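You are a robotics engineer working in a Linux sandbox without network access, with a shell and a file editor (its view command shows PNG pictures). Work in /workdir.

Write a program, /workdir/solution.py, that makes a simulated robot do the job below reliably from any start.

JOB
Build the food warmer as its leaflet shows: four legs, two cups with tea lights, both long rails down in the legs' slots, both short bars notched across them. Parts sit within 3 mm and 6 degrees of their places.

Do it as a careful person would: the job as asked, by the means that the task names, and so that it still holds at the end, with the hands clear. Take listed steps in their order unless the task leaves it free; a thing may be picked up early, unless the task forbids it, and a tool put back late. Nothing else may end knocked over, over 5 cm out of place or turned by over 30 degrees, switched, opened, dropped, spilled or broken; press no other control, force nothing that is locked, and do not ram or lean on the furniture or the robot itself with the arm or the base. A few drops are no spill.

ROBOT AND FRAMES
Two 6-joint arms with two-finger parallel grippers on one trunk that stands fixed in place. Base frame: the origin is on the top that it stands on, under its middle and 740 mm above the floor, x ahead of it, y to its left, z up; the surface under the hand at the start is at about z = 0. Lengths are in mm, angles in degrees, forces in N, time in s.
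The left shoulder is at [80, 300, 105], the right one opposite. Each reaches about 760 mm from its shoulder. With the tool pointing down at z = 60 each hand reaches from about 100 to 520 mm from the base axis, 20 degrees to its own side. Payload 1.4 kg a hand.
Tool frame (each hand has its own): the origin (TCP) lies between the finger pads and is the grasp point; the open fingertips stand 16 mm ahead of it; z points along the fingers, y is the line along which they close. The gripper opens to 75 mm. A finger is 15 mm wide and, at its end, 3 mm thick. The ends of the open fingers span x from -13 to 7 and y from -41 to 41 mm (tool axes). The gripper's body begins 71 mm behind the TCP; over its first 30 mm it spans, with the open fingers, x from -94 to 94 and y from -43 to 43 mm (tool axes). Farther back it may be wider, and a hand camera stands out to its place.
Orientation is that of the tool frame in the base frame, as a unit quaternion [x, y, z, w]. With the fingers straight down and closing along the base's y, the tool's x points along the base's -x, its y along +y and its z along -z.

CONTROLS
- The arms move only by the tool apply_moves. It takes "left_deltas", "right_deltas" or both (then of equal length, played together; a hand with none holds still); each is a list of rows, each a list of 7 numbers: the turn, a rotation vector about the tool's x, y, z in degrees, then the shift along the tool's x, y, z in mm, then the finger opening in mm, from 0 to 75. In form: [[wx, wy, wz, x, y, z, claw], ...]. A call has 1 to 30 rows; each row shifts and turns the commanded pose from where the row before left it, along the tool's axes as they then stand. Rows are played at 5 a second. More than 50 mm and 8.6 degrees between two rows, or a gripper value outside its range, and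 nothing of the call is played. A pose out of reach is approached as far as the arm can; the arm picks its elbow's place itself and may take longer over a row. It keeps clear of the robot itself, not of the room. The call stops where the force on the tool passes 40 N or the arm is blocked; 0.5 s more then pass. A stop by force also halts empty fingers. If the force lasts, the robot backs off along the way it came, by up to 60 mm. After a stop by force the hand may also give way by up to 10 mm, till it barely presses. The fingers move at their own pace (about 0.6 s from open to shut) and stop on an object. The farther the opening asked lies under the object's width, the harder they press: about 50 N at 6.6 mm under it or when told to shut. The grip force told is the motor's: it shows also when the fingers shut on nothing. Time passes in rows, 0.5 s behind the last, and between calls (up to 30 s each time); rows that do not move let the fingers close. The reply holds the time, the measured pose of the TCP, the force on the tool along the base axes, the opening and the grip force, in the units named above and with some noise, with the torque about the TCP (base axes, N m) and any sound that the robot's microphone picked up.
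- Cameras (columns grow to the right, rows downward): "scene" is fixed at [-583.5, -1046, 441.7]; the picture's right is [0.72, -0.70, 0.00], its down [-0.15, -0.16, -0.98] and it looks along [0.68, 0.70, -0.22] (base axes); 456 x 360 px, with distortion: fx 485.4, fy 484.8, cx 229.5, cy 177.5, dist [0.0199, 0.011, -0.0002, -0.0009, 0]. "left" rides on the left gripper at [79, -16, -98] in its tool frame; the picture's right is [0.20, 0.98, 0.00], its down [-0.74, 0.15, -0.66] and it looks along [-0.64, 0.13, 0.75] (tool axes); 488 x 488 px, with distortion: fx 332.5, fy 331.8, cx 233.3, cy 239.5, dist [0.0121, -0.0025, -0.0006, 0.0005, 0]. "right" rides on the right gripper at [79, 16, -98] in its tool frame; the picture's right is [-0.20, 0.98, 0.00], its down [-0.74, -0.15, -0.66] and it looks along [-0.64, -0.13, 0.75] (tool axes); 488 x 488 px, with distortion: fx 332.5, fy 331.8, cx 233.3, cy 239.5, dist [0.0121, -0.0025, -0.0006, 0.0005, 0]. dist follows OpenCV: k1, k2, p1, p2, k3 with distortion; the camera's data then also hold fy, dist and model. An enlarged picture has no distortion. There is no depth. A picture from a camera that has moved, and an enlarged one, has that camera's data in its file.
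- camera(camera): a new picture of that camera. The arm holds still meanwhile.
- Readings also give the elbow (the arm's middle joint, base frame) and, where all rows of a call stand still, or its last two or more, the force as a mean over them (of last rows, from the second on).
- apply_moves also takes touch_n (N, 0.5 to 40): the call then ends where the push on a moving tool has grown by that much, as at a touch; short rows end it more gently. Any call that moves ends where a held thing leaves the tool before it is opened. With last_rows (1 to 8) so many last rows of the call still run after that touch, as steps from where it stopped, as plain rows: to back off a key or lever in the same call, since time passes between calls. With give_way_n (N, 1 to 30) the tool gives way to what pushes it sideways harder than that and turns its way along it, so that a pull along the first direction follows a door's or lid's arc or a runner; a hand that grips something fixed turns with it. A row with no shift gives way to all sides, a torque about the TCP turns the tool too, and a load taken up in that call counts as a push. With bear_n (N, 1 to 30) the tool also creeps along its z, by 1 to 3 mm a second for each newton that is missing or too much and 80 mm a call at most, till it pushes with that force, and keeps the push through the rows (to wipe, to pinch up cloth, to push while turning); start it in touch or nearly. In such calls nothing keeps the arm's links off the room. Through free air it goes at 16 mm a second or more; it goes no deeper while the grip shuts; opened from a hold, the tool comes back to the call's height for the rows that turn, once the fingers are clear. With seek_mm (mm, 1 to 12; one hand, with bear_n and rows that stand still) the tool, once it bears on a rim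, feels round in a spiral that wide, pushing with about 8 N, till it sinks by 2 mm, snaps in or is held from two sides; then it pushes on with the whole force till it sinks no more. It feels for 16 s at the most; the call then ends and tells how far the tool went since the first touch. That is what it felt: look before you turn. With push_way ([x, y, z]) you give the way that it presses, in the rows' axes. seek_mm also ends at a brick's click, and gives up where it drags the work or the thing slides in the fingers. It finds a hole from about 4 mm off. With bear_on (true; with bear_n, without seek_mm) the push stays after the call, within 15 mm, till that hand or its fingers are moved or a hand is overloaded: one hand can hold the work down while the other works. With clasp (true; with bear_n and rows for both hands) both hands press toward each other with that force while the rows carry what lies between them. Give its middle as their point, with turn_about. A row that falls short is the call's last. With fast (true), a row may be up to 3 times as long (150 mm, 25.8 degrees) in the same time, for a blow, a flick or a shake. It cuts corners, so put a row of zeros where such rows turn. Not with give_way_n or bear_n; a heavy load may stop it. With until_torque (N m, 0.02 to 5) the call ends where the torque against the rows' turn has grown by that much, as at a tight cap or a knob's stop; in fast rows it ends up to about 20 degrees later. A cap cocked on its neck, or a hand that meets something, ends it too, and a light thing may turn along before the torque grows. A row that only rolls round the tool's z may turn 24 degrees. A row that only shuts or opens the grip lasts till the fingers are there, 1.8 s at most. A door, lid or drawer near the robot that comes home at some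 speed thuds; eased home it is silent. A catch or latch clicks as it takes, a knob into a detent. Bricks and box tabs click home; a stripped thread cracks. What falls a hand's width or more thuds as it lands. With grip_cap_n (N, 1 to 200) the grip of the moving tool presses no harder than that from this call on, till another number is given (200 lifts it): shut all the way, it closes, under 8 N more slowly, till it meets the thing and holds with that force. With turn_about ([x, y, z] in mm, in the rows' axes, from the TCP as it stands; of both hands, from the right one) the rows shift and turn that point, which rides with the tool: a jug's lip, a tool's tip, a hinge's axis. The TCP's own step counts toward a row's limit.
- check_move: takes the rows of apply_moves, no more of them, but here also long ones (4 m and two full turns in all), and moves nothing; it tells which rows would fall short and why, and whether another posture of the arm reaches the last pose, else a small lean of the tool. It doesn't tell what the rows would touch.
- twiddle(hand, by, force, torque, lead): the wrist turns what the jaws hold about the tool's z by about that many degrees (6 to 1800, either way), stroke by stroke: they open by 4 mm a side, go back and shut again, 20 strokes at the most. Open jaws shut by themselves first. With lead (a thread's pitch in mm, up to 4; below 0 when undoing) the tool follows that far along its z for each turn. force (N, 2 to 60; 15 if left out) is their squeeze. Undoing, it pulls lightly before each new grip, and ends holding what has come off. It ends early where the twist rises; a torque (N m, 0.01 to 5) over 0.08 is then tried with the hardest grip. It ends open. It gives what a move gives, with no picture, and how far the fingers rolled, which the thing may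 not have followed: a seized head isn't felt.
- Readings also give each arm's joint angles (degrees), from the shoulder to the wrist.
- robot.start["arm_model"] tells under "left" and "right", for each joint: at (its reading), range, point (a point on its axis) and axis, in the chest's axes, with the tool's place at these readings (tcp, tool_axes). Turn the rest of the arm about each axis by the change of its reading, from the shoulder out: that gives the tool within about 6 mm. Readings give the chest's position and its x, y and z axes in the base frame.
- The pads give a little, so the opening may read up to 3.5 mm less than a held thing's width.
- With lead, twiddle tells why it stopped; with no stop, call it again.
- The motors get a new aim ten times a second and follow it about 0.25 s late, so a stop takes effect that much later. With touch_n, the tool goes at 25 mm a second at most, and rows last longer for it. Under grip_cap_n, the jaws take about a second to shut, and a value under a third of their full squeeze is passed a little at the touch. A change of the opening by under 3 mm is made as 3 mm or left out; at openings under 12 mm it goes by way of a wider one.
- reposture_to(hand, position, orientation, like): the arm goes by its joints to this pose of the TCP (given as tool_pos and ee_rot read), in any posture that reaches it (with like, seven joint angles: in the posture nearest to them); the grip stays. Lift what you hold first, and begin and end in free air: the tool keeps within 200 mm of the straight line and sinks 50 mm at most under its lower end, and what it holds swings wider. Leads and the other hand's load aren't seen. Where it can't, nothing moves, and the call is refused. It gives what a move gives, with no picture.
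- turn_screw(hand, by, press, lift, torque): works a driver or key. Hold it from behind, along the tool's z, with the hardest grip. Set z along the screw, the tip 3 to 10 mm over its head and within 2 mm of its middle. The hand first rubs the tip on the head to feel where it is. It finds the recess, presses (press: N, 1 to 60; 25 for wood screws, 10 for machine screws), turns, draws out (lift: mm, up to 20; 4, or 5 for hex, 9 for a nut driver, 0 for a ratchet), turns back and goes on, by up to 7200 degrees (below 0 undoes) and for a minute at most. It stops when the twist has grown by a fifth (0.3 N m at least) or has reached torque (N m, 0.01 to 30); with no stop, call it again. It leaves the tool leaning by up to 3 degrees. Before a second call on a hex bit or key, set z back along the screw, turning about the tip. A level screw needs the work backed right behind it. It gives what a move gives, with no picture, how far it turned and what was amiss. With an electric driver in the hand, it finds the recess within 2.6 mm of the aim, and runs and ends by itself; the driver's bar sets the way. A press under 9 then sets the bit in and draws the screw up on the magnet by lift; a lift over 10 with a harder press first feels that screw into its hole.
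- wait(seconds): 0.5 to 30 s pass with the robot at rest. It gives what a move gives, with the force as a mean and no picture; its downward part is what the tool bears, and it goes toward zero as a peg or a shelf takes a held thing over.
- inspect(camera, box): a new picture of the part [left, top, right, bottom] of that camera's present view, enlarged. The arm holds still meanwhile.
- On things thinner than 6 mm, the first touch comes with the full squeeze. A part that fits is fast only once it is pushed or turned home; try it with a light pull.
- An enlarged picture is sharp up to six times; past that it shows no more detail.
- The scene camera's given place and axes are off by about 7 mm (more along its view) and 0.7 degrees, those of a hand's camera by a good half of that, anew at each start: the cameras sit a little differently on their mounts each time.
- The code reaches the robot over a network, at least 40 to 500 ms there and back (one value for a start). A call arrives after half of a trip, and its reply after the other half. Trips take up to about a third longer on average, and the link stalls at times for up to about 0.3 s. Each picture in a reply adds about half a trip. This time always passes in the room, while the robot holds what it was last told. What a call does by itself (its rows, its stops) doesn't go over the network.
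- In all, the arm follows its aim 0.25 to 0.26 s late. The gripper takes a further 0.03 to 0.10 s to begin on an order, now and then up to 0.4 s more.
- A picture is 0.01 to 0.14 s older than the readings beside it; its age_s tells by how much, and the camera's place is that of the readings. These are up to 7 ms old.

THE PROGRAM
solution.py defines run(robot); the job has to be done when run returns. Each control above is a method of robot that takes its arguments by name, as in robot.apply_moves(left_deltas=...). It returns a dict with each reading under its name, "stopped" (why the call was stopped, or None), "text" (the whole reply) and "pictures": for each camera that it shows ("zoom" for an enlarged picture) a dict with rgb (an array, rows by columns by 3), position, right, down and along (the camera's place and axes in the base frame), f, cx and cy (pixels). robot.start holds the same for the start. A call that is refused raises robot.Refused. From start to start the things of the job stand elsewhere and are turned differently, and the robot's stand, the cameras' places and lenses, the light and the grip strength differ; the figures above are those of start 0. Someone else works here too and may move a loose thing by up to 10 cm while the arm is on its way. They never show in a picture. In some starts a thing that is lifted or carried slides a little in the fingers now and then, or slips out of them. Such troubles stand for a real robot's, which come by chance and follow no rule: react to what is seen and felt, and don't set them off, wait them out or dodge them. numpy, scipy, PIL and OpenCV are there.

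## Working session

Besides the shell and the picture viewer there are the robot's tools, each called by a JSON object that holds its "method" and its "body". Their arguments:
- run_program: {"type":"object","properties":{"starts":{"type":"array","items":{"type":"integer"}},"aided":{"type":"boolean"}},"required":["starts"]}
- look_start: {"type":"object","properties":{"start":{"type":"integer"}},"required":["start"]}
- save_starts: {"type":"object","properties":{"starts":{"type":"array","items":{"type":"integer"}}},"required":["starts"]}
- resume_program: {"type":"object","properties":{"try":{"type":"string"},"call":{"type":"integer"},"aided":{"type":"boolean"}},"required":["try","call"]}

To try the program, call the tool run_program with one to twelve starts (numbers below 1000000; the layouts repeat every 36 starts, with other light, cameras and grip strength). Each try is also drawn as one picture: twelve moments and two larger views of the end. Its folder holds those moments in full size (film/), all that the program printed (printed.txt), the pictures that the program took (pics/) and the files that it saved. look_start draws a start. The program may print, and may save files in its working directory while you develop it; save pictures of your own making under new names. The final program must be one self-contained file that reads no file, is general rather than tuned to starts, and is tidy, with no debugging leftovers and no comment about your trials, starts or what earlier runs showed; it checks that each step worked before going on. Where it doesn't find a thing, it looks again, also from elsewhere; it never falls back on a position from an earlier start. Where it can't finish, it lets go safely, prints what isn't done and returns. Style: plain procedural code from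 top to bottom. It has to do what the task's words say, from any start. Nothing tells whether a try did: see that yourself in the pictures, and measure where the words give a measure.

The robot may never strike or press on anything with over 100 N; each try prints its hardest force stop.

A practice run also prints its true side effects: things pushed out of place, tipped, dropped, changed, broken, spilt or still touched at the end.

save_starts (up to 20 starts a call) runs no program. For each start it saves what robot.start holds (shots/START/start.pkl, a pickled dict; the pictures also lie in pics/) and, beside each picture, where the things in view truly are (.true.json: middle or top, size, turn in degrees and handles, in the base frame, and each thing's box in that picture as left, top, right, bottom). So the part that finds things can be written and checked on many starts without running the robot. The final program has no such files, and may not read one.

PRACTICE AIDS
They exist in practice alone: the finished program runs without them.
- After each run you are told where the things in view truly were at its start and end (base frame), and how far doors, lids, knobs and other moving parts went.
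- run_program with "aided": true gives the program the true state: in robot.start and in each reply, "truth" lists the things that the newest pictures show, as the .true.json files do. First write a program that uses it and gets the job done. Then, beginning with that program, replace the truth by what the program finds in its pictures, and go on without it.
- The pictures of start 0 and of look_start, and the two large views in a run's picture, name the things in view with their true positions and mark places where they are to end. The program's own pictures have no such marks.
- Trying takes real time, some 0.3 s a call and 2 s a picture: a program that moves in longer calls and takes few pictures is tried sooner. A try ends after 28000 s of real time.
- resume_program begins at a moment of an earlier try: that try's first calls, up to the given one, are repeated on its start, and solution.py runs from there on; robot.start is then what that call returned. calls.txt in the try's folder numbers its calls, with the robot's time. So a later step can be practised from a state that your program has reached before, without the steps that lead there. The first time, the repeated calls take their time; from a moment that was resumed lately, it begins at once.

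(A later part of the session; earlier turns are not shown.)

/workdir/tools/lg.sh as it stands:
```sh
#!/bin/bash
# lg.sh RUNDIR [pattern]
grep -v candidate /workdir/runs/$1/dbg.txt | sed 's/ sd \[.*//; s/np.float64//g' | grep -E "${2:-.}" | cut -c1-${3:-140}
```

```bash
cd /workdir; ls; wc -l src/*.py; tools/lg.sh 034_start50 "TROUBLE|DROP|sight|jobs|detours|clearing|PUT" 200 | head -90
```

```text
exp
pics
runs
shots
solution.py
src
src_021
src_022
src_024
src_026
src_027
src_028
src_030
start0
tools
   173 src/a_geometry.py
   108 src/b_models.py
   193 src/c_fit.py
   133 src/d_arm.py
    77 src/e_room.py
   228 src/f_find.py
   270 src/g_plan.py
   172 src/h_move.py
   237 src/i_look.py
   384 src/j_work.py
  1975 total
[ 82  218s] jobs cup [('left', 0, (5.2)), ('left', 1, (5.0))]
[ 86  236s] sight 0.87 cup(167,194) e[-1.  1.  1.] y0 t0
[ 90  243s] sight 0.88 cup(167,194) e[-1.  1.  1.] y0 t0
[126  296s] jobs cup [('left', 1, (5.0))]
[129  302s] sight 0.84 cup(559,61) e[-0. -2.  2.] y0 t0
[129  302s] jobs cup [('left', 1, (8.4))]
[132  306s] sight 0.83 cup(560,64) e[1. 1. 3.] y0 t0
[136  312s] sight 0.82 cup(560,64) e[1. 1. 2.] y0 t0
[162  351s] jobs light [('right', 2, (6.1)), ('left', 3, (6.1))]
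[165  356s] sight 0.80 light(149,66) e[-1. -1.  2.] y0 t0
[169  361s] sight 0.79 light(148,67) e[-2. -0.  1.] y0 t0
[194  400s] jobs light [('left', 2, (6.3))]
[197  405s] sight 0.81 light(248,224) e[-0.  1.  1.] y0 t0
[201  411s] sight 0.74 light(248,225) e[0. 2. 1.] y0 t0
[206  419s] DROP light left [251.58 224.34  52.1 ] [311.9, 47.2, 116.8]
[206  419s] TROUBLE the left arm did not get through: FORCED the held thing left the tool
[219  458s] jobs light [('right', 2, (7.7))]
[224  473s] sight 0.74 light(310,116) e[ 1. -0.  1.] y0 t0
[228  478s] sight 0.68 light(308,117) e[-1.  1.  1.] y0 t0
[253  518s] jobs leg [('left', 4, (4.3)), ('left', 5, (2.7)), ('left', 6, (2.6)), ('left', 7, (3.0))]
[258  527s] sight 0.57 leg(436,239) e[-0.  2.  1.] y2 t1
[262  533s] sight 0.63 leg(436,239) e[-0.  2.  1.] y-0 t0
[305  604s] jobs leg [('left', 5, (2.7)), ('left', 6, (2.6)), ('left', 7, (2.9))]
[310  612s] sight 0.60 leg(431,176) e[ 2.  2. -1.] y1 t2
[314  617s] sight 0.64 leg(429,176) e[-0.  2.  1.] y-0 t2
[324  632s] DROP leg left [247.71 -87.2  102.78] [245.6, -80.1, 172.2]
[324  632s] TROUBLE the left arm did not get through: FORCED the held thing left the tool
[339  666s] TROUBLE a leg does not sit in its place
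[351  721s] jobs leg [('left', 5, (4.0)), ('left', 6, (3.8)), ('left', 7, (4.8))]
[356  742s] sight 0.55 leg(370,183) e[ 5.  2. -1.] y1 t4
[360  747s] sight 0.60 leg(364,183) e[-1.  2.  1.] y-0 t1
[393  802s] jobs leg [('left', 5, (3.4)), ('left', 6, (2.7))]
[396  808s] sight 0.57 leg(372,248) e[-1.  3.  3.] y-0 t3
[400  813s] sight 0.57 leg(372,246) e[-1.  1.  2.] y-1 t3
[429  875s] jobs leg [('right', 6, (17.8))]
[429  876s] detours leg [('right', (16.1))]
[436  890s] sight 0.82 leg(290,-154) e[-3. -1.  3.] y-0 t90
[440  898s] sight 0.75 leg(290,-154) e[-3. -1.  2.] y-0 t90
[452  921s] sight 0.64 leg(194,-21) e[ 0. -1. -1.] y-1 t29
[456  927s] sight 0.71 leg(194,-20) e[-0.  0.  1.] y-0 t29
[489  997s] jobs rail [('right', 8, (4.9)), ('right', 9, (4.7))]
[494 1011s] sight 0.68 rail(362,-268) e[-3. -2.  0.] y-0 t1
[498 1017s] sight 0.67 rail(363,-268) e[-2. -2.  0.] y-0 t1
[527 1087s] jobs rail []
[527 1088s] detours rail [('right', (24.6))]
[530 1094s] TROUBLE the right arm did not get through: stopped in row 17 (right hand): the arm was blocked; the commanded pose is now the measured one
[534 1101s] jobs rail []
[534 1101s] detours rail [('right', (24.2))]
[536 1105s] TROUBLE the right arm did not get through: stopped in row 15 (right hand): the arm was blocked (forearm on something outside); the commanded pose is now the measured one
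[539 1109s] jobs rail []
[539 1110s] detours rail [('right', (27.6))]
[544 1124s] sight 0.64 rail(446,-244) e[-3.  1. -2.] y0 t113
[548 1134s] sight 0.59 rail(447,-244) e[-2.  1. -0.] y0 t113
[550 1138s] TROUBLE something is in the way to a rail
[560 1206s] jobs rail []
[560 1207s] detours rail [('right', (29.8))]
[565 1230s] sight 0.55 rail(446,-245) e[-3. -0. -2.] y0 t113
[569 1239s] sight 0.58 rail(446,-245) e[-3.  0. -1.] y0 t113
[571 1242s] TROUBLE something is in the way to a rail
[581 1304s] jobs rail []
[581 1304s] clearing rail 237
[584 1324s] sight 0.74 rail(448,-245) e[-1.  0. -4.] y0 t112
[588 1331s] sight 0.74 rail(449,-245) e[ 0.  0. -3.] y0 t112
[591 1335s] TROUBLE something is in the way to a rail
[599 1385s] jobs rail []
[599 1386s] clearing rail 239
[602 1406s] sight 0.69 rail(448,-247) e[-1. -2. -4.] y0 t111
[606 1412s] sight 0.72 rail(448,-246) e[-1. -1. -2.] y0 t112
[611 1419s] PUT DOWN rail 2.37 [175.07  52.32  13.62  81.34 -90.76 -62.61]
[630 1485s] jobs rail []
[630 1487s] detours rail [('left', (15.6))]
[634 1504s] sight 0.56 rail(168,57) e[-1.  2. -1.] y-1 t2
[634 1504s] jobs rail [('right', 9, (3.6))]
[643 1519s] sight 0.54 rail(166,51) e[-3. -4.  5.] y-1 t0
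[647 1525s] sight 0.57 rail(166,51) e[-3. -4.  1.] y-1 t1
[678 1635s] DROP rail right [252.54  16.89  86.44] [250.3, -1.6, 130.7]
[678 1635s] TROUBLE the right arm did not get through: FORCED the held thing left the tool
[687 1661s] TROUBLE the rail has moved in the hand
[690 1676s] TROUBLE the rail has moved in the hand
[690 1677s] PUT DOWN rail 1.93 [209.48 189.26   0.     0.     0.    28.87]
[696 1691s] jobs rail [('left', 9, (4.2))]
[703 1704s] sight 0.46 rail(216,195) e[5. 5. 1.] y0 t1
[707 1711s] sight 0.44 rail(216,196) e[ 5.  6. -0.] y0 t1
[715 1732s] TROUBLE the rail has moved in the hand
[718 1751s] TROUBLE the rail has moved in the hand
[721 1767s] TROUBLE the rail has moved in the hand
[721 1768s] PUT DOWN rail 2.32 [445.2   -7.32   0.    -0.    -0.   -97.63]
[727 1782s] jobs rail [('left', 9, (9.4))]
[732 1790s] sight 0.47 rail(447,5) e[ 83.  -6. -82.] y-8 t2
[736 1798s] sight 0.36 rail(446,1) e[ 82. -10. -83.] y-8 t1
```

```bash
cd /workdir; cat src/j_work.py
```

```text
# ---------------------------------------------------------------- taking and putting

# How well a part has to be lined up over a rim, and how far it can be off once it sits: along and about x, y and z.
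LEEWAY = dict(cup=(0.6, 0.6, 2, 2, 2, 20), light=(0.8, 0.8, 2, 2.5, 2.5, 20), leg=(0.6, 0.6, 2, 1.5, 1.5, 1.7),
              rail=(1.4, 0.7, 2, 2, 0.8, 0.4), bar=(1, 1, 2, 2, 1.2, 0.8))
PLAY = dict(cup=(0.6, 0.6, 0.3, 0.3, 0.3, 0.1), light=(1.2, 1.2, 0.3, 0.3, 0.3, 0.1), leg=(0.4, 0.4, 0.15, 0.2, 0.2, 1),
            rail=(0.8, 0.5, 0.2, 2, 0.1, 0.3), bar=(0.8, 0.8, 0.2, 2, 0.15, 0.5))
GRIP = dict(cup=25, light=15, leg=200, rail=200, bar=200)
HOVER, UP, PATIENCE = 4.5, np.array([0, 0, 1.0]), 30
# How a part that stands on a rim is rubbed about: along x, along y and about z.
RUBS = {kind: [(0, 0, 0), (2.5, 0, spin), (-2.5, 0, -spin), (0, 2.5, spin), (0, -2.5, -spin)]
        for kind, spin in dict(cup=0, light=0, leg=4).items()}
RUBS["rail"] = RUBS["bar"] = [(0, 0, 0), (3.5, 0, 0), (-3.5, 0, 0)] + [(0, 2.5 * y, 1.6 * spin) for y, spin in CORNERS]


def line_up(hand, tool, leeway, tries=16):
    """Settles the tool at a pose, judged by the error at its pads."""
    goal = readings_for(hand, tool)
    settle(hand, goal, slopes_of(hand, goal, shift(*PAD)) / np.c_[[2, 1.2, 1.5, 1.5, 3, 1.5]] / leeway, tries)


def approach(hand, part, grasp, opening, way=UP):
    """Brings a hand over a part and measures that from near by. Tells whether it lies as was planned for."""
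    kind, planned = part["kind"], part["pose"]
    tool = planned @ grasp
    state["tried"].append((hand, readings_for(hand, tool)))
    over = middle(kind, planned) @ way + min(extent(kind, way @ planned[:3, :3]), SIZE[kind][2] + 25) / 2 + 10
    over -= (at(tool, hand_balls(hand, opening)[BODY_BALLS:, :3]) @ way).min()
    stands = [shift(*way * (max(over + back * tool[:3, 2] @ way, 0) + up)) @ tool @ shift(0, 0, -back)
              for up in (0, 30) for back in (70, 45, 20)]
    joints = readings_for(hand, np.array(stands))
    gaps = clearance(hand, joints, hand_balls(hand, 75), obstacles(hand, part))[0]
    merits = np.minimum(gaps, 12) + 3 * np.minimum(joint_room(joints), 0) - trunk_costs(hand, joints, 75)
    travel(hand, limited(joints[merits.argmax()]), 75)
    for spread in (8, 2):
        sight(hand, part, spread)
        change = untwist(inv(planned) @ part["pose"])
        if norm(change[:3]) > 35 or norm(change[3:]) > 15:
            return False
        if spread == 8:
            play(hand, [], claw=opening, rest=4)
            glide(hand, shift(*over * way) @ part["pose"] @ grasp)
    line_up(hand, shift(*over * way) @ part["pose"] @ grasp, 2)
    return True


def take(hand, part, grasp):
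    """Picks a part up, or takes it from the other hand."""
    kind, offered = part["kind"], OTHER[hand] in state["held"]
    width, way = extent(kind, grasp[:3, 1]), part["pose"][:3, 2] if offered else UP
    if not approach(hand, part, grasp, width + (SPARE if offered else spare_for(part["pose"])), way):
        return
    tool = part["pose"] @ grasp
    glide(hand, shift(*way) @ tool, 6)
    if (at(true_pose(hand), PAD) - at(tool, PAD)) @ way < 9:
        line_up(hand, tool, 1, 4)
    if norm(at(true_pose(hand), PAD) - at(tool, PAD)) > 5:
        glide(hand, shift(*way * 40) @ true_pose(hand), 6, free=False)
        forget(part)
        raise RuntimeError(f"something is in the way to a {kind}")
    relax(hand, claw=0, rest=6, grip_cap_n=GRIP[kind])
    dbg.say("gripped", kind, state["opening"][hand])  #DBG
    if not (2 if part["meant_for"] is None else width - 4) < state["opening"][hand] < width + 2.5:
        withdraw(hand, max(width, state["opening"][hand]), way * 40)
        forget(part)
        raise RuntimeError(f"the fingers missed a {kind}")
    state["held"] = {hand: part}
    part.update(in_hand=inv(grasp), grasp=grasp, width=min(width, state["opening"][hand] + 2), bias=np.zeros(3), tries=0)
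    if not offered:
        part["origin"] = part["pose"]
        glide(hand, shift(0, 0, 35) @ true_pose(hand), 4, free=False)


def holds(hand):
    return -4 < state["opening"][hand] - state["held"][hand]["width"] < 2.5


def relax(hand, **options):
    """Takes the push out of an arm without moving it."""
    play(hand, state["joints"][hand] + sag_and_drag(hand, angles(hand)[None])[0], **options)


def withdraw(hand, width, way):
    """Opens the fingers a little and draws them away."""
    relax(hand, rest=1)
    play(hand, [], claw=width + 12, rest=4)
    glide(hand, shift(*way) @ true_pose(hand), 6, free=False)


def let_go(hand):
    part = state["held"][hand]
    part["pose"] = pose_of(part)
    del state["held"][hand]
    withdraw(hand, part["width"], UP * (50 if part["kind"] == "leg" else 30))


def put_down(hand):
    """Lets go of a part at a free spot of the table, upright or else as it lay, or failing that where it was picked up.
    One that was not held squarely has to be found anew."""
    part, blocks = state["held"][hand], obstacles(hand)
    kind, origin, square = part["kind"], part["origin"], part["meant_for"] is not None
    x, y, yaw = state["random"].uniform((150, state["stretch"][0], 0), (470, state["stretch"][1], 360), (600, 3)).T
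    choices = []
    for least, rest in itertools.product((70, 40, 20), [np.eye(4)] * square + [shift(*-origin[:2, 3], -lowest(kind, origin)) @ origin]):
        spots = shift(x, y, 0) @ turn(2, yaw) @ rest
        points = at(spots, part_balls(kind, np.eye(4))[:, :3])
        choices.append(spots[np.min([distance(points, other).min(1) for other in blocks], 0) > least])
    for poses in filter(len, choices + [origin[None]]):
        costs, poses = reach_costs(hand, poses, inv(part["in_hand"])[None], part["width"] + 12, blocks, slack=3)
        if costs[0] < np.inf:
            tool = poses[0] @ inv(part["in_hand"])
            dbg.say("PUT DOWN", kind, costs[0], untwist(poses[0]))  #DBG
            travel(hand, raised(hand, limited(readings_for(hand, tool)), [45])[0])
            glide(hand, tool, 4, free=False)
            let_go(hand)
            return None if square else forget(part)
    raise RuntimeError(f"there is no place to put a {kind} down")


def hand_over(giver, places):
    """Passes the held part to the other hand, which takes it the right way up."""
    part, taker = state["held"][giver], OTHER[giver]
    park(taker)
    _, joints, grasp = hand_over_plan(giver, part, part["in_hand"], taker_wishes(taker, part, places))
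    if joints is None:
        put_down(giver)
        raise RuntimeError(f"a {part['kind']} cannot be brought to its place as it was held")
    travel(giver, joints)
    see_held(giver, look_at(giver, part["kind"], pose_of(part)))
    part["pose"], width = pose_of(part), part["width"]
    attempt(take, taker, part, grasp)
    empty = giver if taker in state["held"] else taker
    if empty == giver:
        withdraw(giver, width, -60 * true_pose(giver)[:3, 2])
    else:
        glide(taker, true_pose(taker) @ shift(0, 0, -50), 6, free=False)
    park(empty)


def height_over(hand, seat):
    """How far the higher end of the held part is above its seat."""
    part = state["held"][hand]
    reach = 0.8 * SIZE[part["kind"]][0]
    return at(inv(seat) @ pose_of(part), [(reach, 0, 0), (-reach, 0, 0)])[:, 2].max()


def is_down(hand, seat, allowance=0):
    """Whether the held part has passed its last rim. Its middle is measured better than its ends."""
    part = state["held"][hand]
    return height_over(hand, seat) < 6 and (inv(seat) @ pose_of(part))[2, 3] < GATES[part["kind"]][-1] - 2 + allowance


def stroke_model(hand, seat, gate):
    """The joint angles from which the shoulder alone would swing the held part into a gate, and the weights of their errors."""
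    part = state["held"][hand]
    goal = readings_for(hand, seat @ shift(0, 0, gate) @ inv(part["in_hand"]))
    slopes = slopes_of(hand, goal, part["in_hand"])
    shoulder = np.eye(6)[1] / slopes[2, 1]
    weights = slopes - np.outer((slopes @ shoulder) * (1, 1, 0, 1, 1, 1), slopes[2])
    return goal + HOVER * shoulder, weights / np.array(LEEWAY[part["kind"]])[:, None], shoulder


def pass_gate(hand, base, seat, gate):
    """Lines the held part up over a rim and swings it in. Gives the base's pose as last measured, or None if it would not line up."""
    goal, weights, shoulder = stroke_model(hand, base @ seat, gate)
    for _ in range(4):
        if norm(weights @ (angles(hand) - goal)) > 7 and gate == GATES[state["held"][hand]["kind"]][0]:
            glide(hand, true_pose(hand, goal + 13 * shoulder), 6)
            settle(hand, goal + 10 * shoulder, weights / 3.5, 5)
        settle(hand, goal, weights)
        base = measure(hand)
        goal, weights, shoulder = stroke_model(hand, base @ seat, gate)
        dbg.say("hover", weights @ (angles(hand) - goal))  #DBG
        if norm(weights @ (angles(hand) - goal)) < 1.6:
            break
    if norm(weights @ (angles(hand) - goal)) > 4:
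        return None
    for push in (3, 6):
        if height_over(hand, base @ seat) > gate - 2:
            lead(hand, [angles(hand) - (height_over(hand, base @ seat) - gate + push) * shoulder], free=False)
            dbg.say("stroke", untwist(inv(base @ seat) @ pose_of(state["held"][hand])))  #DBG
    return base


def lower(hand, seat):
    """Leads the held part down to its seat, and rubs it about where it comes to a stand too high."""
    part = state["held"][hand]
    height, end, rubs, stands = height_over(hand, seat), LET_GO[part["kind"]], RUBS[part["kind"]], 0
    while height > end + 1 and stands < (1 if is_down(hand, seat) else len(rubs)):
        x, y, spin = rubs[stands]
        glide(hand, seat @ shift(x, y, max(height - 8, end - 3)) @ turn(2, spin) @ inv(part["in_hand"]), 3, free=False)
        height, last = height_over(hand, seat), height
        stands = 0 if height < last - 2 else stands + 1
        dbg.say("down", stands, untwist(inv(seat) @ pose_of(part)))  #DBG


def seat_for(hand, place):
    """The pose on the base in which a hand can bring its part to a place, or None."""
    part = state["held"][hand]
    costs, seats = place_costs(hand, part, place, inv(part["in_hand"])[None], slack=3)
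    return inv(base_pose()) @ seats[0] if costs[0] < np.inf else None


def put(hand, place):
    """Sets the held part into its place and checks that it sits."""
    part = state["held"][hand]
    kind, seat, gate = part["kind"], seat_for(hand, place), GATES[part["kind"]][0]
    park(OTHER[hand])
    entry = limited(readings_for(hand, base_pose() @ seat @ shift(0, 0, gate) @ inv(part["in_hand"])))
    state["tried"].append((hand, entry))
    travel(hand, raised(hand, entry, [70 if kind == "leg" else 40])[0])
    if landmarks_seen(hand, true_pose(hand)) < 2:
        see_held(hand, look_at(hand, kind, pose_of(part)))
        if seat_for(hand, place) is None:
            return
        glide(hand, base_pose() @ seat @ shift(0, 0, gate + 20) @ inv(part["in_hand"]))
    state["doubts"][36:, 36:] += np.diag([0.5, 0.5, 0.2]) ** 2
    base = measure(hand)
    for tried in range(4):
        if seat_for(hand, place) is None:
            return
        base = pass_gate(hand, base, seat, gate)
        if base is None:
            break
        lower(hand, base @ seat)
        base = measure(hand)
        height = height_over(hand, base @ seat)
        dbg.say("PASSED", kind, gate, "height", height, untwist(inv(base @ seat) @ pose_of(part)))  #DBG
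        if norm((inv(base @ seat) @ pose_of(part))[:2, 3]) > max(4.5, gate / 3):
            break
        if is_down(hand, base @ seat, tried / 2):
            let_go(hand)
            glide(hand, true_pose(hand) @ shift(0, 0, -25), claw=75, free=False)
            return check(hand, part, place)
        gate = min(GATES[kind], key=lambda gate: abs(gate - height))
        if abs(gate - height) < 4 and gate > 5:
            # It stands on the rim, which tells how far it was misjudged along the line of sight.
            ray = true_pose(hand)[:3, :3] @ (part["in_hand"][:3, 3] - state["mount"][hand][:3, 3])
            correction = 0.7 * (gate - height) * ray / min(ray[2], -0.6 * norm(ray)) @ true_pose(hand)[:3, :3]
            part.update(bias=part["bias"] + correction, in_hand=shift(*correction) @ part["in_hand"])
        glide(hand, shift(0, 0, gate + HOVER - height) @ true_pose(hand), 3, free=False)
    raise RuntimeError(f"a {kind} does not go in")


def sits(kind, pose, seat, eye):
    """Whether a pose is that of the seat, allowing for an error along the line of sight."""
    offset = min(inv(seat) @ pose @ SYMMETRY[kind], key=lambda offset: norm(untwist(offset)[3:]))
    ends = np.array([(x * SIZE[kind][0], 0, SIZE[kind][2]) for x in (0.7, -0.7)])
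    seen = at(offset, ends)
    rays = unit(seen - at(inv(seat), eye))
    depths = (ends - seen)[:, 2:] / rays[:, 2:]
    return np.abs(depths).max() < 7 and np.abs(seen + depths * rays - ends).max() < 2.7 and norm(untwist(offset)[3:]) < 6


def judge(views, part, place):
    """The pose on the base of a part that sits in this place. If it does not, gives None and measures it as loose."""
    kind, nominal = PLACES[place]
    base = see_base(views, placed(SHAPES[kind][1], base_pose() @ nominal))
    if base is None:
        return None
    seat, others = base @ seat_of(place), solids_near(at(base, nominal[:3, 3]), part)
    bound, _, bound_share = fit(views, SHAPES[kind], [seat], doubt(PLAY[kind]), others)
    guesses = [seat @ shift(0, 0, gate) for gate in GATES[kind]] + list(seat @ ALIKE[kind]) + [part["pose"]]
    free, _, share = fit(views, SHAPES[kind], guesses, doubt((2, 2, 2, 3, 2, 0.1 if SIZE[kind][3] else 2)), others)
    off = untwist(inv(base @ nominal) @ bound)
    dbg.say("CHECK", kind, bound_share, off, "free", share, untwist(inv(base @ nominal) @ free))  #DBG
    if max(share, bound_share) > 0.5 and sits(kind, bound if bound_share > share - 0.02 else free, seat, views[0]["pose"][:3, 3]):
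        return nominal @ twist(off * (1, 1, 0, kind in ("rail", "bar"), 0, not SIZE[kind][3]))
    if share > part["share"]:
        part.update(pose=free, share=share)


def check(hand, part, place):
    """Looks whether a part sits in its place, from the side if it is flat or in doubt. Then it counts as part of the warmer."""
    kind, nominal = PLACES[place]
    target, part["share"] = base_pose() @ nominal, 0
    postures = viewpoints(hand, middle(kind, target), 170, 300, 2, floor=60, across=target[:3, 0])
    for joints in [None] * (kind not in ("rail", "bar") or not postures) + postures:
        if joints is not None:
            travel(hand, joints)
        on_base = judge(look_at(hand, kind, target), part, place)
        if on_base is not None:
            return part.update(place=place, on_base=on_base)
    if part["share"] < 0.55:
        forget(part)
    raise RuntimeError(f"a {kind} does not sit in its place")


def open_places():
    """The places of the first kind of part that is not complete."""
    places = [place for place in range(len(PLACES)) if all(part["place"] != place for part in on_warmer())]
    return [place for place in places if PLACES[place][0] == PLACES[places[0]][0]]


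def bring(hand, places):
    """Takes the held part to the place it was meant for or to another, passes it on, or puts it back for a new grip."""
    part = state["held"][hand]
    part["tries"] += 1
    if part["tries"] > 3 or part["meant_for"] is None:
        return put_down(hand)
    for place in sorted(places, key=lambda place: place != part["meant_for"]):
        if part["meant_for"] != OTHER[hand] and seat_for(hand, place) is not None:
            return put(hand, place)
    hand_over(hand, places)


def after_slip(hand, places):
    """Looks whether a part that left the fingers has dropped into its place. Otherwise it has to be found anew.
    One that has only turned between the fingers is put down."""
    part = state["held"][hand]
    relax(hand, rest=6)
    if state["opening"][hand] > 2.5:
        return part.update(width=state["opening"][hand] + 1.5, meant_for=None)
    part["pose"] = pose_of(part)
    del state["held"][hand]
    park(hand)
    target = middle(part["kind"], part["pose"])
    for place in places:
        if norm((target - at(base_pose(), PLACES[place][1][:3, 3]))[:2]) < 25:
            for joints in viewpoints(hand, target, 170, 350, 1, floor=60):
                travel(hand, joints, 75)
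                return check(hand, part, place)
    forget(part)


def next_step(places):
    kind = PLACES[places[0]][0]
    for hand in state["held"]:
        if not holds(hand):
            return after_slip(hand, places)
    for hand in list(state["adrift"]):
        park(hand)
    if "base" in state["last_seen"]:
        return look_for("base")
    for hand in state["held"]:
        return bring(hand, places)
    if missing(kind):
        look_for(kind)
    job = choose_job(places) or clearing_job(kind)
    if not job:
        for part in loose(kind):
            forget(part)
        raise RuntimeError(f"no {kind} is within reach")
    part, hand, part["pose"], grasp, part["meant_for"] = job
    park(OTHER[hand])
    take(hand, part, grasp)


def attempt(step, *arguments):
    """Runs a step and tells whether it went through. Any trouble is printed."""
    try:
        step(*arguments)
    except (RuntimeError, state["robot"].Refused) as trouble:
        print(trouble)
        dbg.say("TROUBLE", trouble)  #DBG
        return False
    return True


def work():
    steps = 0
    while open_places() and steps < PATIENCE:
        dbg.checkpoint()  #DBG
        done = len(on_warmer())
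        attempt(next_step, open_places())
        steps += 1
        if len(on_warmer()) > done:
            steps, state["tried"] = 0, []
    for hand in SIDE:
        if hand in state["held"]:
            attempt(put_down, hand)
        if hand in state["held"]:
            attempt(let_go, hand)
        attempt(park, hand)


def run(robot):
    begin(robot)
    if any(attempt(survey, openings) for openings in ((75, 75, 10), (10, 75, 75), (75, 10, 75))):
        work()
    left_over = [kind for place, (kind, _) in enumerate(PLACES) if all(part["place"] != place for part in on_warmer())]
    print("Not in place: " + ", ".join(left_over) if left_over else "The food warmer is built.")
```

```bash
cd /workdir; cat src/g_plan.py; cat src/e_room.py
```

```text
# ---------------------------------------------------------------- planning

# The leaflet's order, with each part's place on the base.
PLACES = ([("cup", shift(x, 0, 13)) for x in (40, -40)] + [("light", shift(x, 0, 18)) for x in (40, -40)]
          + [("leg", shift(x, y, 13)) for x, y in np.multiply(CORNERS, (90, 56))]
          + [("rail", shift(0, y, 82.5)) for y in (56, -56)] + [("bar", shift(x, 0, 82.5) @ turn(2, 90)) for x in (42, -42)])
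PLACES_OF = {kind: [place for place, (other, _) in enumerate(PLACES) if other == kind] for kind, _ in PLACES}
# How far above its place a part meets each rim that it has to pass, and at what height it is let go.
GATES = dict(cup=(6.1,), light=(15,), leg=(22,), rail=(14, 4), bar=(24, 11.6))
LET_GO = dict(cup=0, light=3, leg=0, rail=0, bar=0)
# The points of a part at which another kind of part carries it.
BEARINGS = {("light", "cup"): [(0, 0, 0)], ("rail", "leg"): [(90, 0, 8), (-90, 0, 8)], ("bar", "rail"): [(56, 0, 12), (-56, 0, 12)]}
PAD, SPARE, SPOTS = np.array([-2, 0, 9]), 20, (-62, -24, -12, 0, 12, 24, 62)
SYMMETRY = {kind: turn(2, np.arange(0, 360, 15)) if SIZE[kind][3] else HALF_TURN for kind in GATES}
LANDMARKS = [(x, y, z) for x in (-90, -40, 0, 40, 90) for y in (-56, 0, 56) for z in (13, 35) if z < 20 or abs(x * y) > 5000]
TRUNK = [block(np.eye(4), 0, 0, 60, 48), block(turn(1, -14), 0, 0, 700, 30)]
TRUNK += [block(shift(60, 300 * side, z), *size) for side in (1, -1) for z, *size in ((0, 36, 100, 20), (55, 0, 0, 105, 55))]


def grasp(frame, tilt):
    """The tool's pose with its pads at a frame, closing along the frame's y and tilted about it from straight down."""
    return frame @ turn(1, -tilt) @ TOOL_DOWN @ shift(*-PAD)


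def tip_grasp(frame, tilt):
    """The same, but with the lowest corner of the fingertips level with the frame."""
    tool = grasp(np.eye(4), tilt)
    return frame @ shift(0, 0, -at(tool, [(7, 0, 16), (-13, 0, 16), (-35, 0, -12)])[:, 2].min()) @ tool


def upright_grasps(kind):
    """The ways to hold a part from above: the tool's pose in its frame, and what speaks against it."""
    found = []
    if kind in ("cup", "light"):
        for tilt in range(-21, 50, 7):
            found.append((tip_grasp(shift(0, 0, 8 if kind == "cup" else 14), tilt), abs(tilt - 12) / 30))
    if kind == "leg":
        for z, yaw, tilt in itertools.product((56, 68), (0, 90), range(-20, 70, 8)):
            found.append((grasp(shift(0, 0, z) @ turn(2, yaw), tilt), abs(tilt - 14) / 30 + (z > 60) + max(tilt - 35, 0) / 6))
    if kind in ("rail", "bar"):
        for x, tilt in itertools.product(SPOTS, range(-35, 60, 7)):
            end_unseen = tilt < (SIZE[kind][0] + x - 50) / 2
            found.append((tip_grasp(shift(x, 0, 14), tilt), abs(tilt - 20) / 30 + abs(x + 18) / 30 + 2 * (abs(x) > 30) + 2 * end_unseen))
    return [np.array(column) for column in zip(*found)]


GRASPS = {kind: upright_grasps(kind) for kind in GATES}


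def extent(kind, direction):
    """How thick a part is along a direction of its own frame."""
    half_x, half_y, height, radius = SIZE[kind]
    return np.abs(direction) @ (2 * half_x, 2 * half_y, height) + 2 * radius * norm(direction[:2])


def makeshift_grasps(kind, pose, square=True):
    """The ways to pick up a part that has fallen over: square to its faces, or with level fingers however it leans."""
    up, is_round = pose[2, :3], SIZE[kind][3] > 0
    upturned = is_round and up[2] < -0.7
    along = np.eye(3)[0 if upturned or kind in ("rail", "bar") else 2]
    up = unit(up - along * (up @ along))
    if upturned or (square and not is_round):
        up = np.sign(up) * np.eye(3)[np.abs(up).argmax()]
    level = shift(0, 0, SIZE[kind][2] / 2)
    level[:3, :3] = np.c_[along, np.cross(up, along), up]
    depth = min(extent(kind, up) / 2, 8)
    spots = [0] if is_round else [x for x in SPOTS if abs(x) < extent(kind, along) / 2 - 9]
    found = [(tip_grasp(level @ spin @ shift(x, 0, -share * depth), tilt), abs(tilt - 7) / 30 + abs(x) / 25 + 4 * (1 - share))
             for spin, x, share, tilt in itertools.product(SYMMETRY[kind] if upturned else HALF_TURN, spots, (1, 0.3), range(-49, 50, 7))]
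    return [np.array(column) for column in zip(*found)]


def rested(kind, pose):
    """A measured pose with two likely errors taken out: a small roll about the part's length, and a part sunk into the table."""
    axis, centre = 2 if kind == "leg" else 0, shift(0, 0, SIZE[kind][2] / 2)
    if not SIZE[kind][3] and abs(pose[2, axis]) < 0.75:
        roll = (np.degrees(np.arctan2(pose[2, (axis + 2) % 3], pose[2, (axis + 1) % 3])) + 45) % 90 - 45
        pose = pose @ centre @ turn(axis, roll * (abs(roll) < 10)) @ inv(centre)
    return shift(0, 0, max(-lowest(kind, pose), 0)) @ pose


def spare_for(pose):
    """How much wider than a part the fingers open. There may be little room around one that lies or is near the robot."""
    return SPARE if tilt_of(pose) < 40 and min(distance(pose[:3, 3], other) for other in TRUNK) > 50 else 12


def trunk(hand):
    """The robot's own body, as an arm's readings have it."""
    return [(frame @ inv(arm_errors(hand)[0]), half, radius) for frame, half, radius in TRUNK]


def obstacles(hand, apart_from=None):
    """All that an arm has to keep clear of."""
    base, other = base_pose(), OTHER[hand]
    resting = angles(other) if other in state["held"] else parked(other)
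    blocks = trunk(hand) + [block(shift(740, 0, 0), 50, 900, 900)]
    blocks += [block(shift(*point - (0, 0, 45)), 0, 0, 90, 55) for point in arm_balls(other, resting)[0]]
    blocks += [block(true_pose(other, resting) @ shift(0, 0, -170), 95, 55, 186), part_block("base", base)]
    blocks += [block(base @ shift(x, y, 0), 14, 14, 35) for x, y in np.multiply(CORNERS, (90, 56))]
    blocks += [part_block(part["kind"], pose_of(part)) for part in state["parts"]
               if part is not apart_from and part is not state["held"].get(hand)]
    return blocks + state["racks"] + state["fixtures"]


def loose(kind):
    return [part for part in of_kind(kind) if "place" not in part]


def pose_of(part):
    for hand, held in state["held"].items():
        if part is held:
            return true_pose(hand) @ part["in_hand"]
    return base_pose() @ part["on_base"] if "place" in part else part["pose"]


def posture_costs(hand, tools, lift, slack=0):
    """The joint angles for poses of the tool, and what speaks against them: joints near their ends (also after a lift),
    a long reach, and likeness to what has been tried in vain."""
    joints = readings_for(hand, tools)
    room = np.minimum(joint_room(joints), joint_room(readings_for(hand, lift @ tools))) + slack
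    costs = np.where(room > 1, (5 / room.clip(1)) ** 2 + (joints[:, 4] / 50) ** 2 + (joints[:, 5] / 110) ** 2, np.inf)
    reach = norm(tools[:, :2, 3] - (60, 300 * SIDE[hand]), axis=1)
    costs += (-35 - joints[:, 2]).clip(0) / 6 + ((reach - 520).clip(0) / 18) ** 2
    return joints, costs + sum(3 / (1 + (norm(joints - tried, axis=1) / 20) ** 2) for arm, tried in state["tried"] if arm == hand)


def trunk_costs(hand, joints, opening):
    """What speaks against postures that bring a hand near the robot's own body, from which the robot keeps a wide berth."""
    balls = hand_balls(hand, opening)
    return (45 - clearance(hand, joints, np.c_[balls[:, :3], balls[:, 3].clip(max=10)], trunk(hand))[0]).clip(0) / 3


def reach_costs(hand, poses, grasps, opening, blocks, slack=0):
    """What speaks against each grasp of a part, and which of these poses of it suits that grasp best."""
    joints, costs = posture_costs(hand, (poses[:, None] @ grasps).reshape(-1, 4, 4), shift(0, 0, 30), slack)
    good = costs < np.inf
    if good.any():
        gaps, lows = clearance(hand, joints[good], hand_balls(hand, opening), blocks)
        body = lows[:, :BODY_BALLS].min(1)
        gaps = np.minimum(gaps, np.minimum(body - 6, lows.min(1) + 5)) + 1.5 * slack
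        costs[good] += np.where(gaps > 2, 20 / gaps.clip(1) + (40 - body).clip(0) / 8, np.inf)
        costs[good] += trunk_costs(hand, joints[good], opening)
    costs = costs.reshape(len(poses), -1)
    return costs.min(0), poses[costs.argmin(0)]


def seat_of(place):
    """A place's pose on the base, moved along with the parts that carry it."""
    kind, seat = PLACES[place]
    spots, moves = [], []
    for part in on_warmer():
        nominal = PLACES[part["place"]][1]
        for spot in at(seat, BEARINGS.get((kind, part["kind"]), np.zeros((0, 3)))):
            if distance(spot, part_block(part["kind"], nominal)) < 5:
                spots.append(spot)
                moves.append(at(part["on_base"] @ inv(nominal), spot) - spot)
    if not spots:
        return seat
    moves = np.array(moves) @ seat[:3, :3]
    spread = at(inv(seat), spots)[:, 0]
    return seat @ shift(*moves.mean(0)[:2], 0) @ turn(2, np.degrees(spread @ moves[:, 1] / (spread @ spread + 1)))


def landmarks_seen(hand, tools):
    """How many landmarks of the base a hand's camera has in its picture at each of these poses of the tool."""
    local = at(inv(tools @ state["mount"][hand]) @ base_pose(), LANDMARKS)
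    return (np.abs(local[..., :2]).max(-1) < 0.68 * local[..., 2]).sum(-1)


def place_costs(hand, part, place, grasps, slack=0):
    kind = part["kind"]
    poses = shift(0, 0, 1.6 * LET_GO[kind]) @ base_pose() @ seat_of(place) @ SYMMETRY[kind]
    costs, poses = reach_costs(hand, poses, grasps, extent(kind, grasps[0, :3, 1]) + 10, obstacles(hand, part), slack)
    costs += 10 / (1 + landmarks_seen(hand, shift(0, 0, GATES[kind][0] + 10) @ poses @ grasps))
    return np.where(np.abs(grasps[:, 2, 1]) < 0.3, costs, np.inf), shift(0, 0, -1.6 * LET_GO[kind]) @ poses


def ball_gaps(first, first_sizes, second, second_sizes):
    """How near two sets of balls come to each other, for each of many positions."""
    return (norm(first[..., None, :] - second[..., None, :, :], axis=-1) - first_sizes[:, None] - second_sizes).min((-1, -2))


def hand_over_plan(giver, part, in_hand, wishes):
    """The cost of passing a part to the other hand in the air, the giver's joint angles and the taker's grasp.
    The wishes tell what speaks against each upright grasp for the taker."""
    kind, taker, random = part["kind"], OTHER[giver], state["random"]
    grasps = (SYMMETRY[kind][:, None] @ GRASPS[kind][0]).reshape(-1, 4, 4)
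    own, other = hand_balls(giver, extent(kind, in_hand[1, :3]) + 6), hand_balls(taker, extent(kind, grasps[0, :3, 1]) + SPARE)
    gaps = np.min([ball_gaps(at(in_hand @ shift(0, 0, up) @ grasps, other[:, :3]), other[:, 3], own[:, :3], own[:, 3])
                   for up in (0, 25)], 0)
    costs = np.where(gaps > 3, np.tile(wishes, len(SYMMETRY[kind])) + 30 / gaps.clip(1), np.inf)
    chosen = np.argsort(costs)[:40]
    poses = shift(*random.uniform((200, -90, 150), (430, 90, 320), (2000, 3)).T)
    poses[:, :3, :3] = Rotation.from_quat(random.normal(size=(2000, 4))).as_matrix()
    poses = poses[poses[:, 2, 2] > -0.2]
    giving, giver_costs = posture_costs(giver, poses @ inv(in_hand), np.eye(4))
    poses, giving, giver_costs = (values[giver_costs < 8] for values in (poses, giving, giver_costs))
    lifts = np.repeat(shift(*60 * poses[:, :3, 2].T), len(chosen), 0)
    taking, totals = posture_costs(taker, (poses[:, None] @ grasps[chosen]).reshape(-1, 4, 4), lifts)
    totals += (giver_costs[:, None] + costs[chosen]).ravel()
    fixed = [part_block(thing["kind"], pose_of(thing)) for thing in state["parts"] if thing is not part] + state["fixtures"]
    for index in np.argsort(totals)[:min(60, (totals < np.inf).sum())]:
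        arms = [(giver, giving[index // len(chosen)], own), (taker, taking[index], other)]
        links_apart = ball_gaps(*arm_balls(*arms[0][:2]), *arm_balls(*arms[1][:2]))
        clear = [clearance(hand, joints[None], balls, fixed) for hand, joints, balls in arms]
        if links_apart > 60 and all(gaps[0] > 30 and lows.min() > 70 for gaps, lows in clear):
            return totals[index], arms[0][1], grasps[chosen[index % len(chosen)]]
    return np.inf, None, None


def taker_wishes(hand, part, places):
    grasps, drawbacks = GRASPS[part["kind"]]
    return drawbacks + np.min([place_costs(hand, part, place, grasps)[0] for place in places], 0).clip(max=30)


def cost_of(plan):
    return plan[0]


def next_up(kind):
    """The loose parts of a kind that may be taken next, each with either hand. Those that lie on the base go first."""
    in_the_way = [part for part in loose(kind) if distance(middle(kind, part["pose"]), block(base_pose(), 112, 80, 150)) < 5]
    return itertools.product(in_the_way or loose(kind), SIDE)


def pick_costs(hand, part, square=True):
    """What speaks against each way to pick up a part, the pose of the part that goes with it, and the grasp."""
    kind, pose = part["kind"], part["pose"]
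    upright = square and tilt_of(pose) < (60 if SIZE[kind][3] else 40)
    grasps, drawbacks = GRASPS[kind] if upright else makeshift_grasps(kind, pose, square)
    poses = pose @ SYMMETRY[kind] if upright else pose[None]
    slants = np.abs(poses[:, 2, 1])
    costs, poses = reach_costs(hand, poses[slants < slants.min() + 0.15], grasps,
                               extent(kind, grasps[0, :3, 1]) + spare_for(pose), obstacles(hand, part))
    return costs + drawbacks, poses, grasps


def choose_job(places):
    """The part, hand, pose of the part and grasp that suit the most awkward of these places best, and that place.
    Where no hand can well bring a part there by itself, the job may be to pass it to the other hand."""
    kind = PLACES[places[0]][0]
    jobs, detours = {place: [] for place in places}, []
    for part, hand in next_up(kind):
        part["pose"] = rested(kind, part["pose"])
        costs, poses, grasps = pick_costs(hand, part)
        detours += [(costs[i], part, hand, poses[i], grasps[i]) for i in np.argsort(costs)[:40]]
        for place in places:
            total = costs + place_costs(hand, part, place, grasps)[0]
            best = total.argmin()
            jobs[place] += [(total[best], part, hand, poses[best], grasps[best], place)] * int(total[best] < np.inf)
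    job, planned = max((min(found, key=cost_of) for found in jobs.values() if found), key=cost_of, default=(np.inf,)), 0
    dbg.say("jobs", kind, [(min(f, key=cost_of)[2], p, round(min(f, key=cost_of)[0], 1)) for p, f in jobs.items() if f])  #DBG
    for cost, part, hand, pose, tool in sorted(detours, key=cost_of):
        if cost + 13 < job[0] and planned < 12:
            cost += 6 + hand_over_plan(hand, part, inv(tool), taker_wishes(OTHER[hand], part, places))[0]
            job, planned = min(job, (cost, part, hand, pose, tool, OTHER[hand]), key=cost_of), planned + (cost < np.inf)
    if len(job) > 1 and job[5] in SIDE: dbg.say("detours", kind, [(job[2], round(job[0], 1))])  #DBG
    return job[1:]


def clearing_job(kind):
    """A job that only moves a part into the open, held anyhow."""
    jobs = []
    for part, hand in next_up(kind):
        costs, poses, grasps = pick_costs(hand, part, square=False)
        jobs += [(costs[i], part, hand, poses[i], grasps[i], None) for i in np.flatnonzero(costs < np.inf)]
    dbg.say("clearing", kind, len(jobs))  #DBG
    return min(jobs, key=cost_of, default=(np.inf,))[1:]


# ---------------------------------------------------------------- keeping clear

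SIZE = dict(base=(112, 80, 13, 0), cup=(0, 0, 20, 23.5), light=(0, 0, 24, 19), leg=(9, 9, 88, 0),
            rail=(112, 3, 24, 0), bar=(80, 3, 24, 0))
BODY_BALLS = 37


def block(pose, half_x, half_y, height, radius=0):
    """An obstacle that stands on a pose: a box, grown sideways by a radius."""
    return inv(pose @ shift(0, 0, height / 2)), np.array([half_x, half_y, height / 2]), radius


def part_block(kind, pose):
    return block(pose, *SIZE[kind])


def distance(points, obstacle):
    frame, half, radius = obstacle
    x, y, z = np.moveaxis(np.maximum(np.abs(at(frame, points)) - half, 0), -1, 0)
    return np.hypot(np.maximum(np.hypot(x, y) - radius, 0), z)


def hand_balls(hand, opening):
    """Balls (x, y, z, radius) that fill the fingers, the gripper and its camera, in the tool frame."""
    balls = [(x, y, -71, 10) for x in np.linspace(-86, 0, 6) for y in np.linspace(-34, 34, 5)]
    balls += [(-44, 0, z, 32) for z in (-100, -130, -160)] + [(x, -8 * SIDE[hand], -118, 12) for x in (10, 30, 50)]
    balls.append((86, -16 * SIDE[hand], -112, 26))
    for z, back, radius in ((14.5, -13, 1.5), (9, -18, 2), (3, -23, 2.7), (-4, -29, 3.5), (-12, -35, 4.7), (-22, -46, 6.5),
                            (-34, -60, 9), (-50, -94, 11.5)):
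        for x in np.linspace(back + radius, 7.5 - radius, 6):
            balls += [(x, s * (opening / 2 + radius), z, radius) for s in (1, -1)]
    return np.array(balls)


def part_balls(kind, pose):
    half_x, half_y, height, radius = SIZE[kind]
    flat = rim(radius - 8, 0, 8)[:, :2] if radius else [(x, 0) for x in np.linspace(half_y - half_x, half_x - half_y, half_x // 4)]
    size = 8 if radius else half_y
    points = [(x, y, z) for x, y in flat for z in np.linspace(size, height - size, height // 10)]
    return np.c_[at(pose, points), np.full(len(points), size)]


def arm_balls(hand, joints):
    """Balls along an arm's links, from the middle of the upper arm to the wrist, for each row of joint angles."""
    elbow, wrist, root, _ = links(hand, joints)
    points = np.concatenate([at(elbow, [(0, 0, -100), (0, 0, -50), (0, 0, 0)]),
                             at(elbow, [(x, 0, 60) for x in (50, 100, 150, 200, 245)]),
                             at(root, [(-40, 0, 30), (0, 0, 0), (0, 0, 55)])], -2)
    return points, np.full(points.shape[-2], 42)


def clearance(hand, joints, balls, obstacles):
    """For each row of joint readings: how far arm and balls stay from the obstacles, and how low each ball gets."""
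    foot, offsets, _ = arm_errors(hand)
    arm, sizes = arm_balls(hand, joints + offsets)
    points = np.concatenate([at(true_pose(hand, joints), balls[:, :3]), at(foot, arm)], 1)
    sizes = np.r_[balls[:, 3], sizes]
    gaps = np.full(len(joints), 100.0)
    middle = points[:, :len(balls)].mean(1)
    reach = (norm(points[0, :len(balls)] - middle[0], axis=1) + balls[:, 3]).max()
    for obstacle in obstacles:
        gaps = np.minimum(gaps, (distance(points[:, len(balls):], obstacle) - sizes[len(balls):]).min(1))
        near = distance(middle, obstacle) < reach + 30
        gaps[near] = np.minimum(gaps[near], (distance(points[near], obstacle) - sizes).min(1))
    return gaps, (points[..., 2] - sizes)[:, :len(balls)]


def raised(hand, joints, heights):
    """The joint angles with the tool higher by each of these heights, leaning outward where the wrist needs it."""
    poses = shift(0, 0, np.asarray(heights, float)) @ forward(hand, joints)
    for _ in range(5):
        angles = inverse(hand, poses)
        lean = 0.45 * np.maximum(angles[:, 3] - max(HIGHEST[3] - 3, joints[3]), 0)
        poses[:, :3, :3] = (turn(2, angles[:, 0]) @ turn(1, -lean) @ turn(2, -angles[:, 0]) @ poses)[:, :3, :3]
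    return limited(inverse(hand, poses))
```

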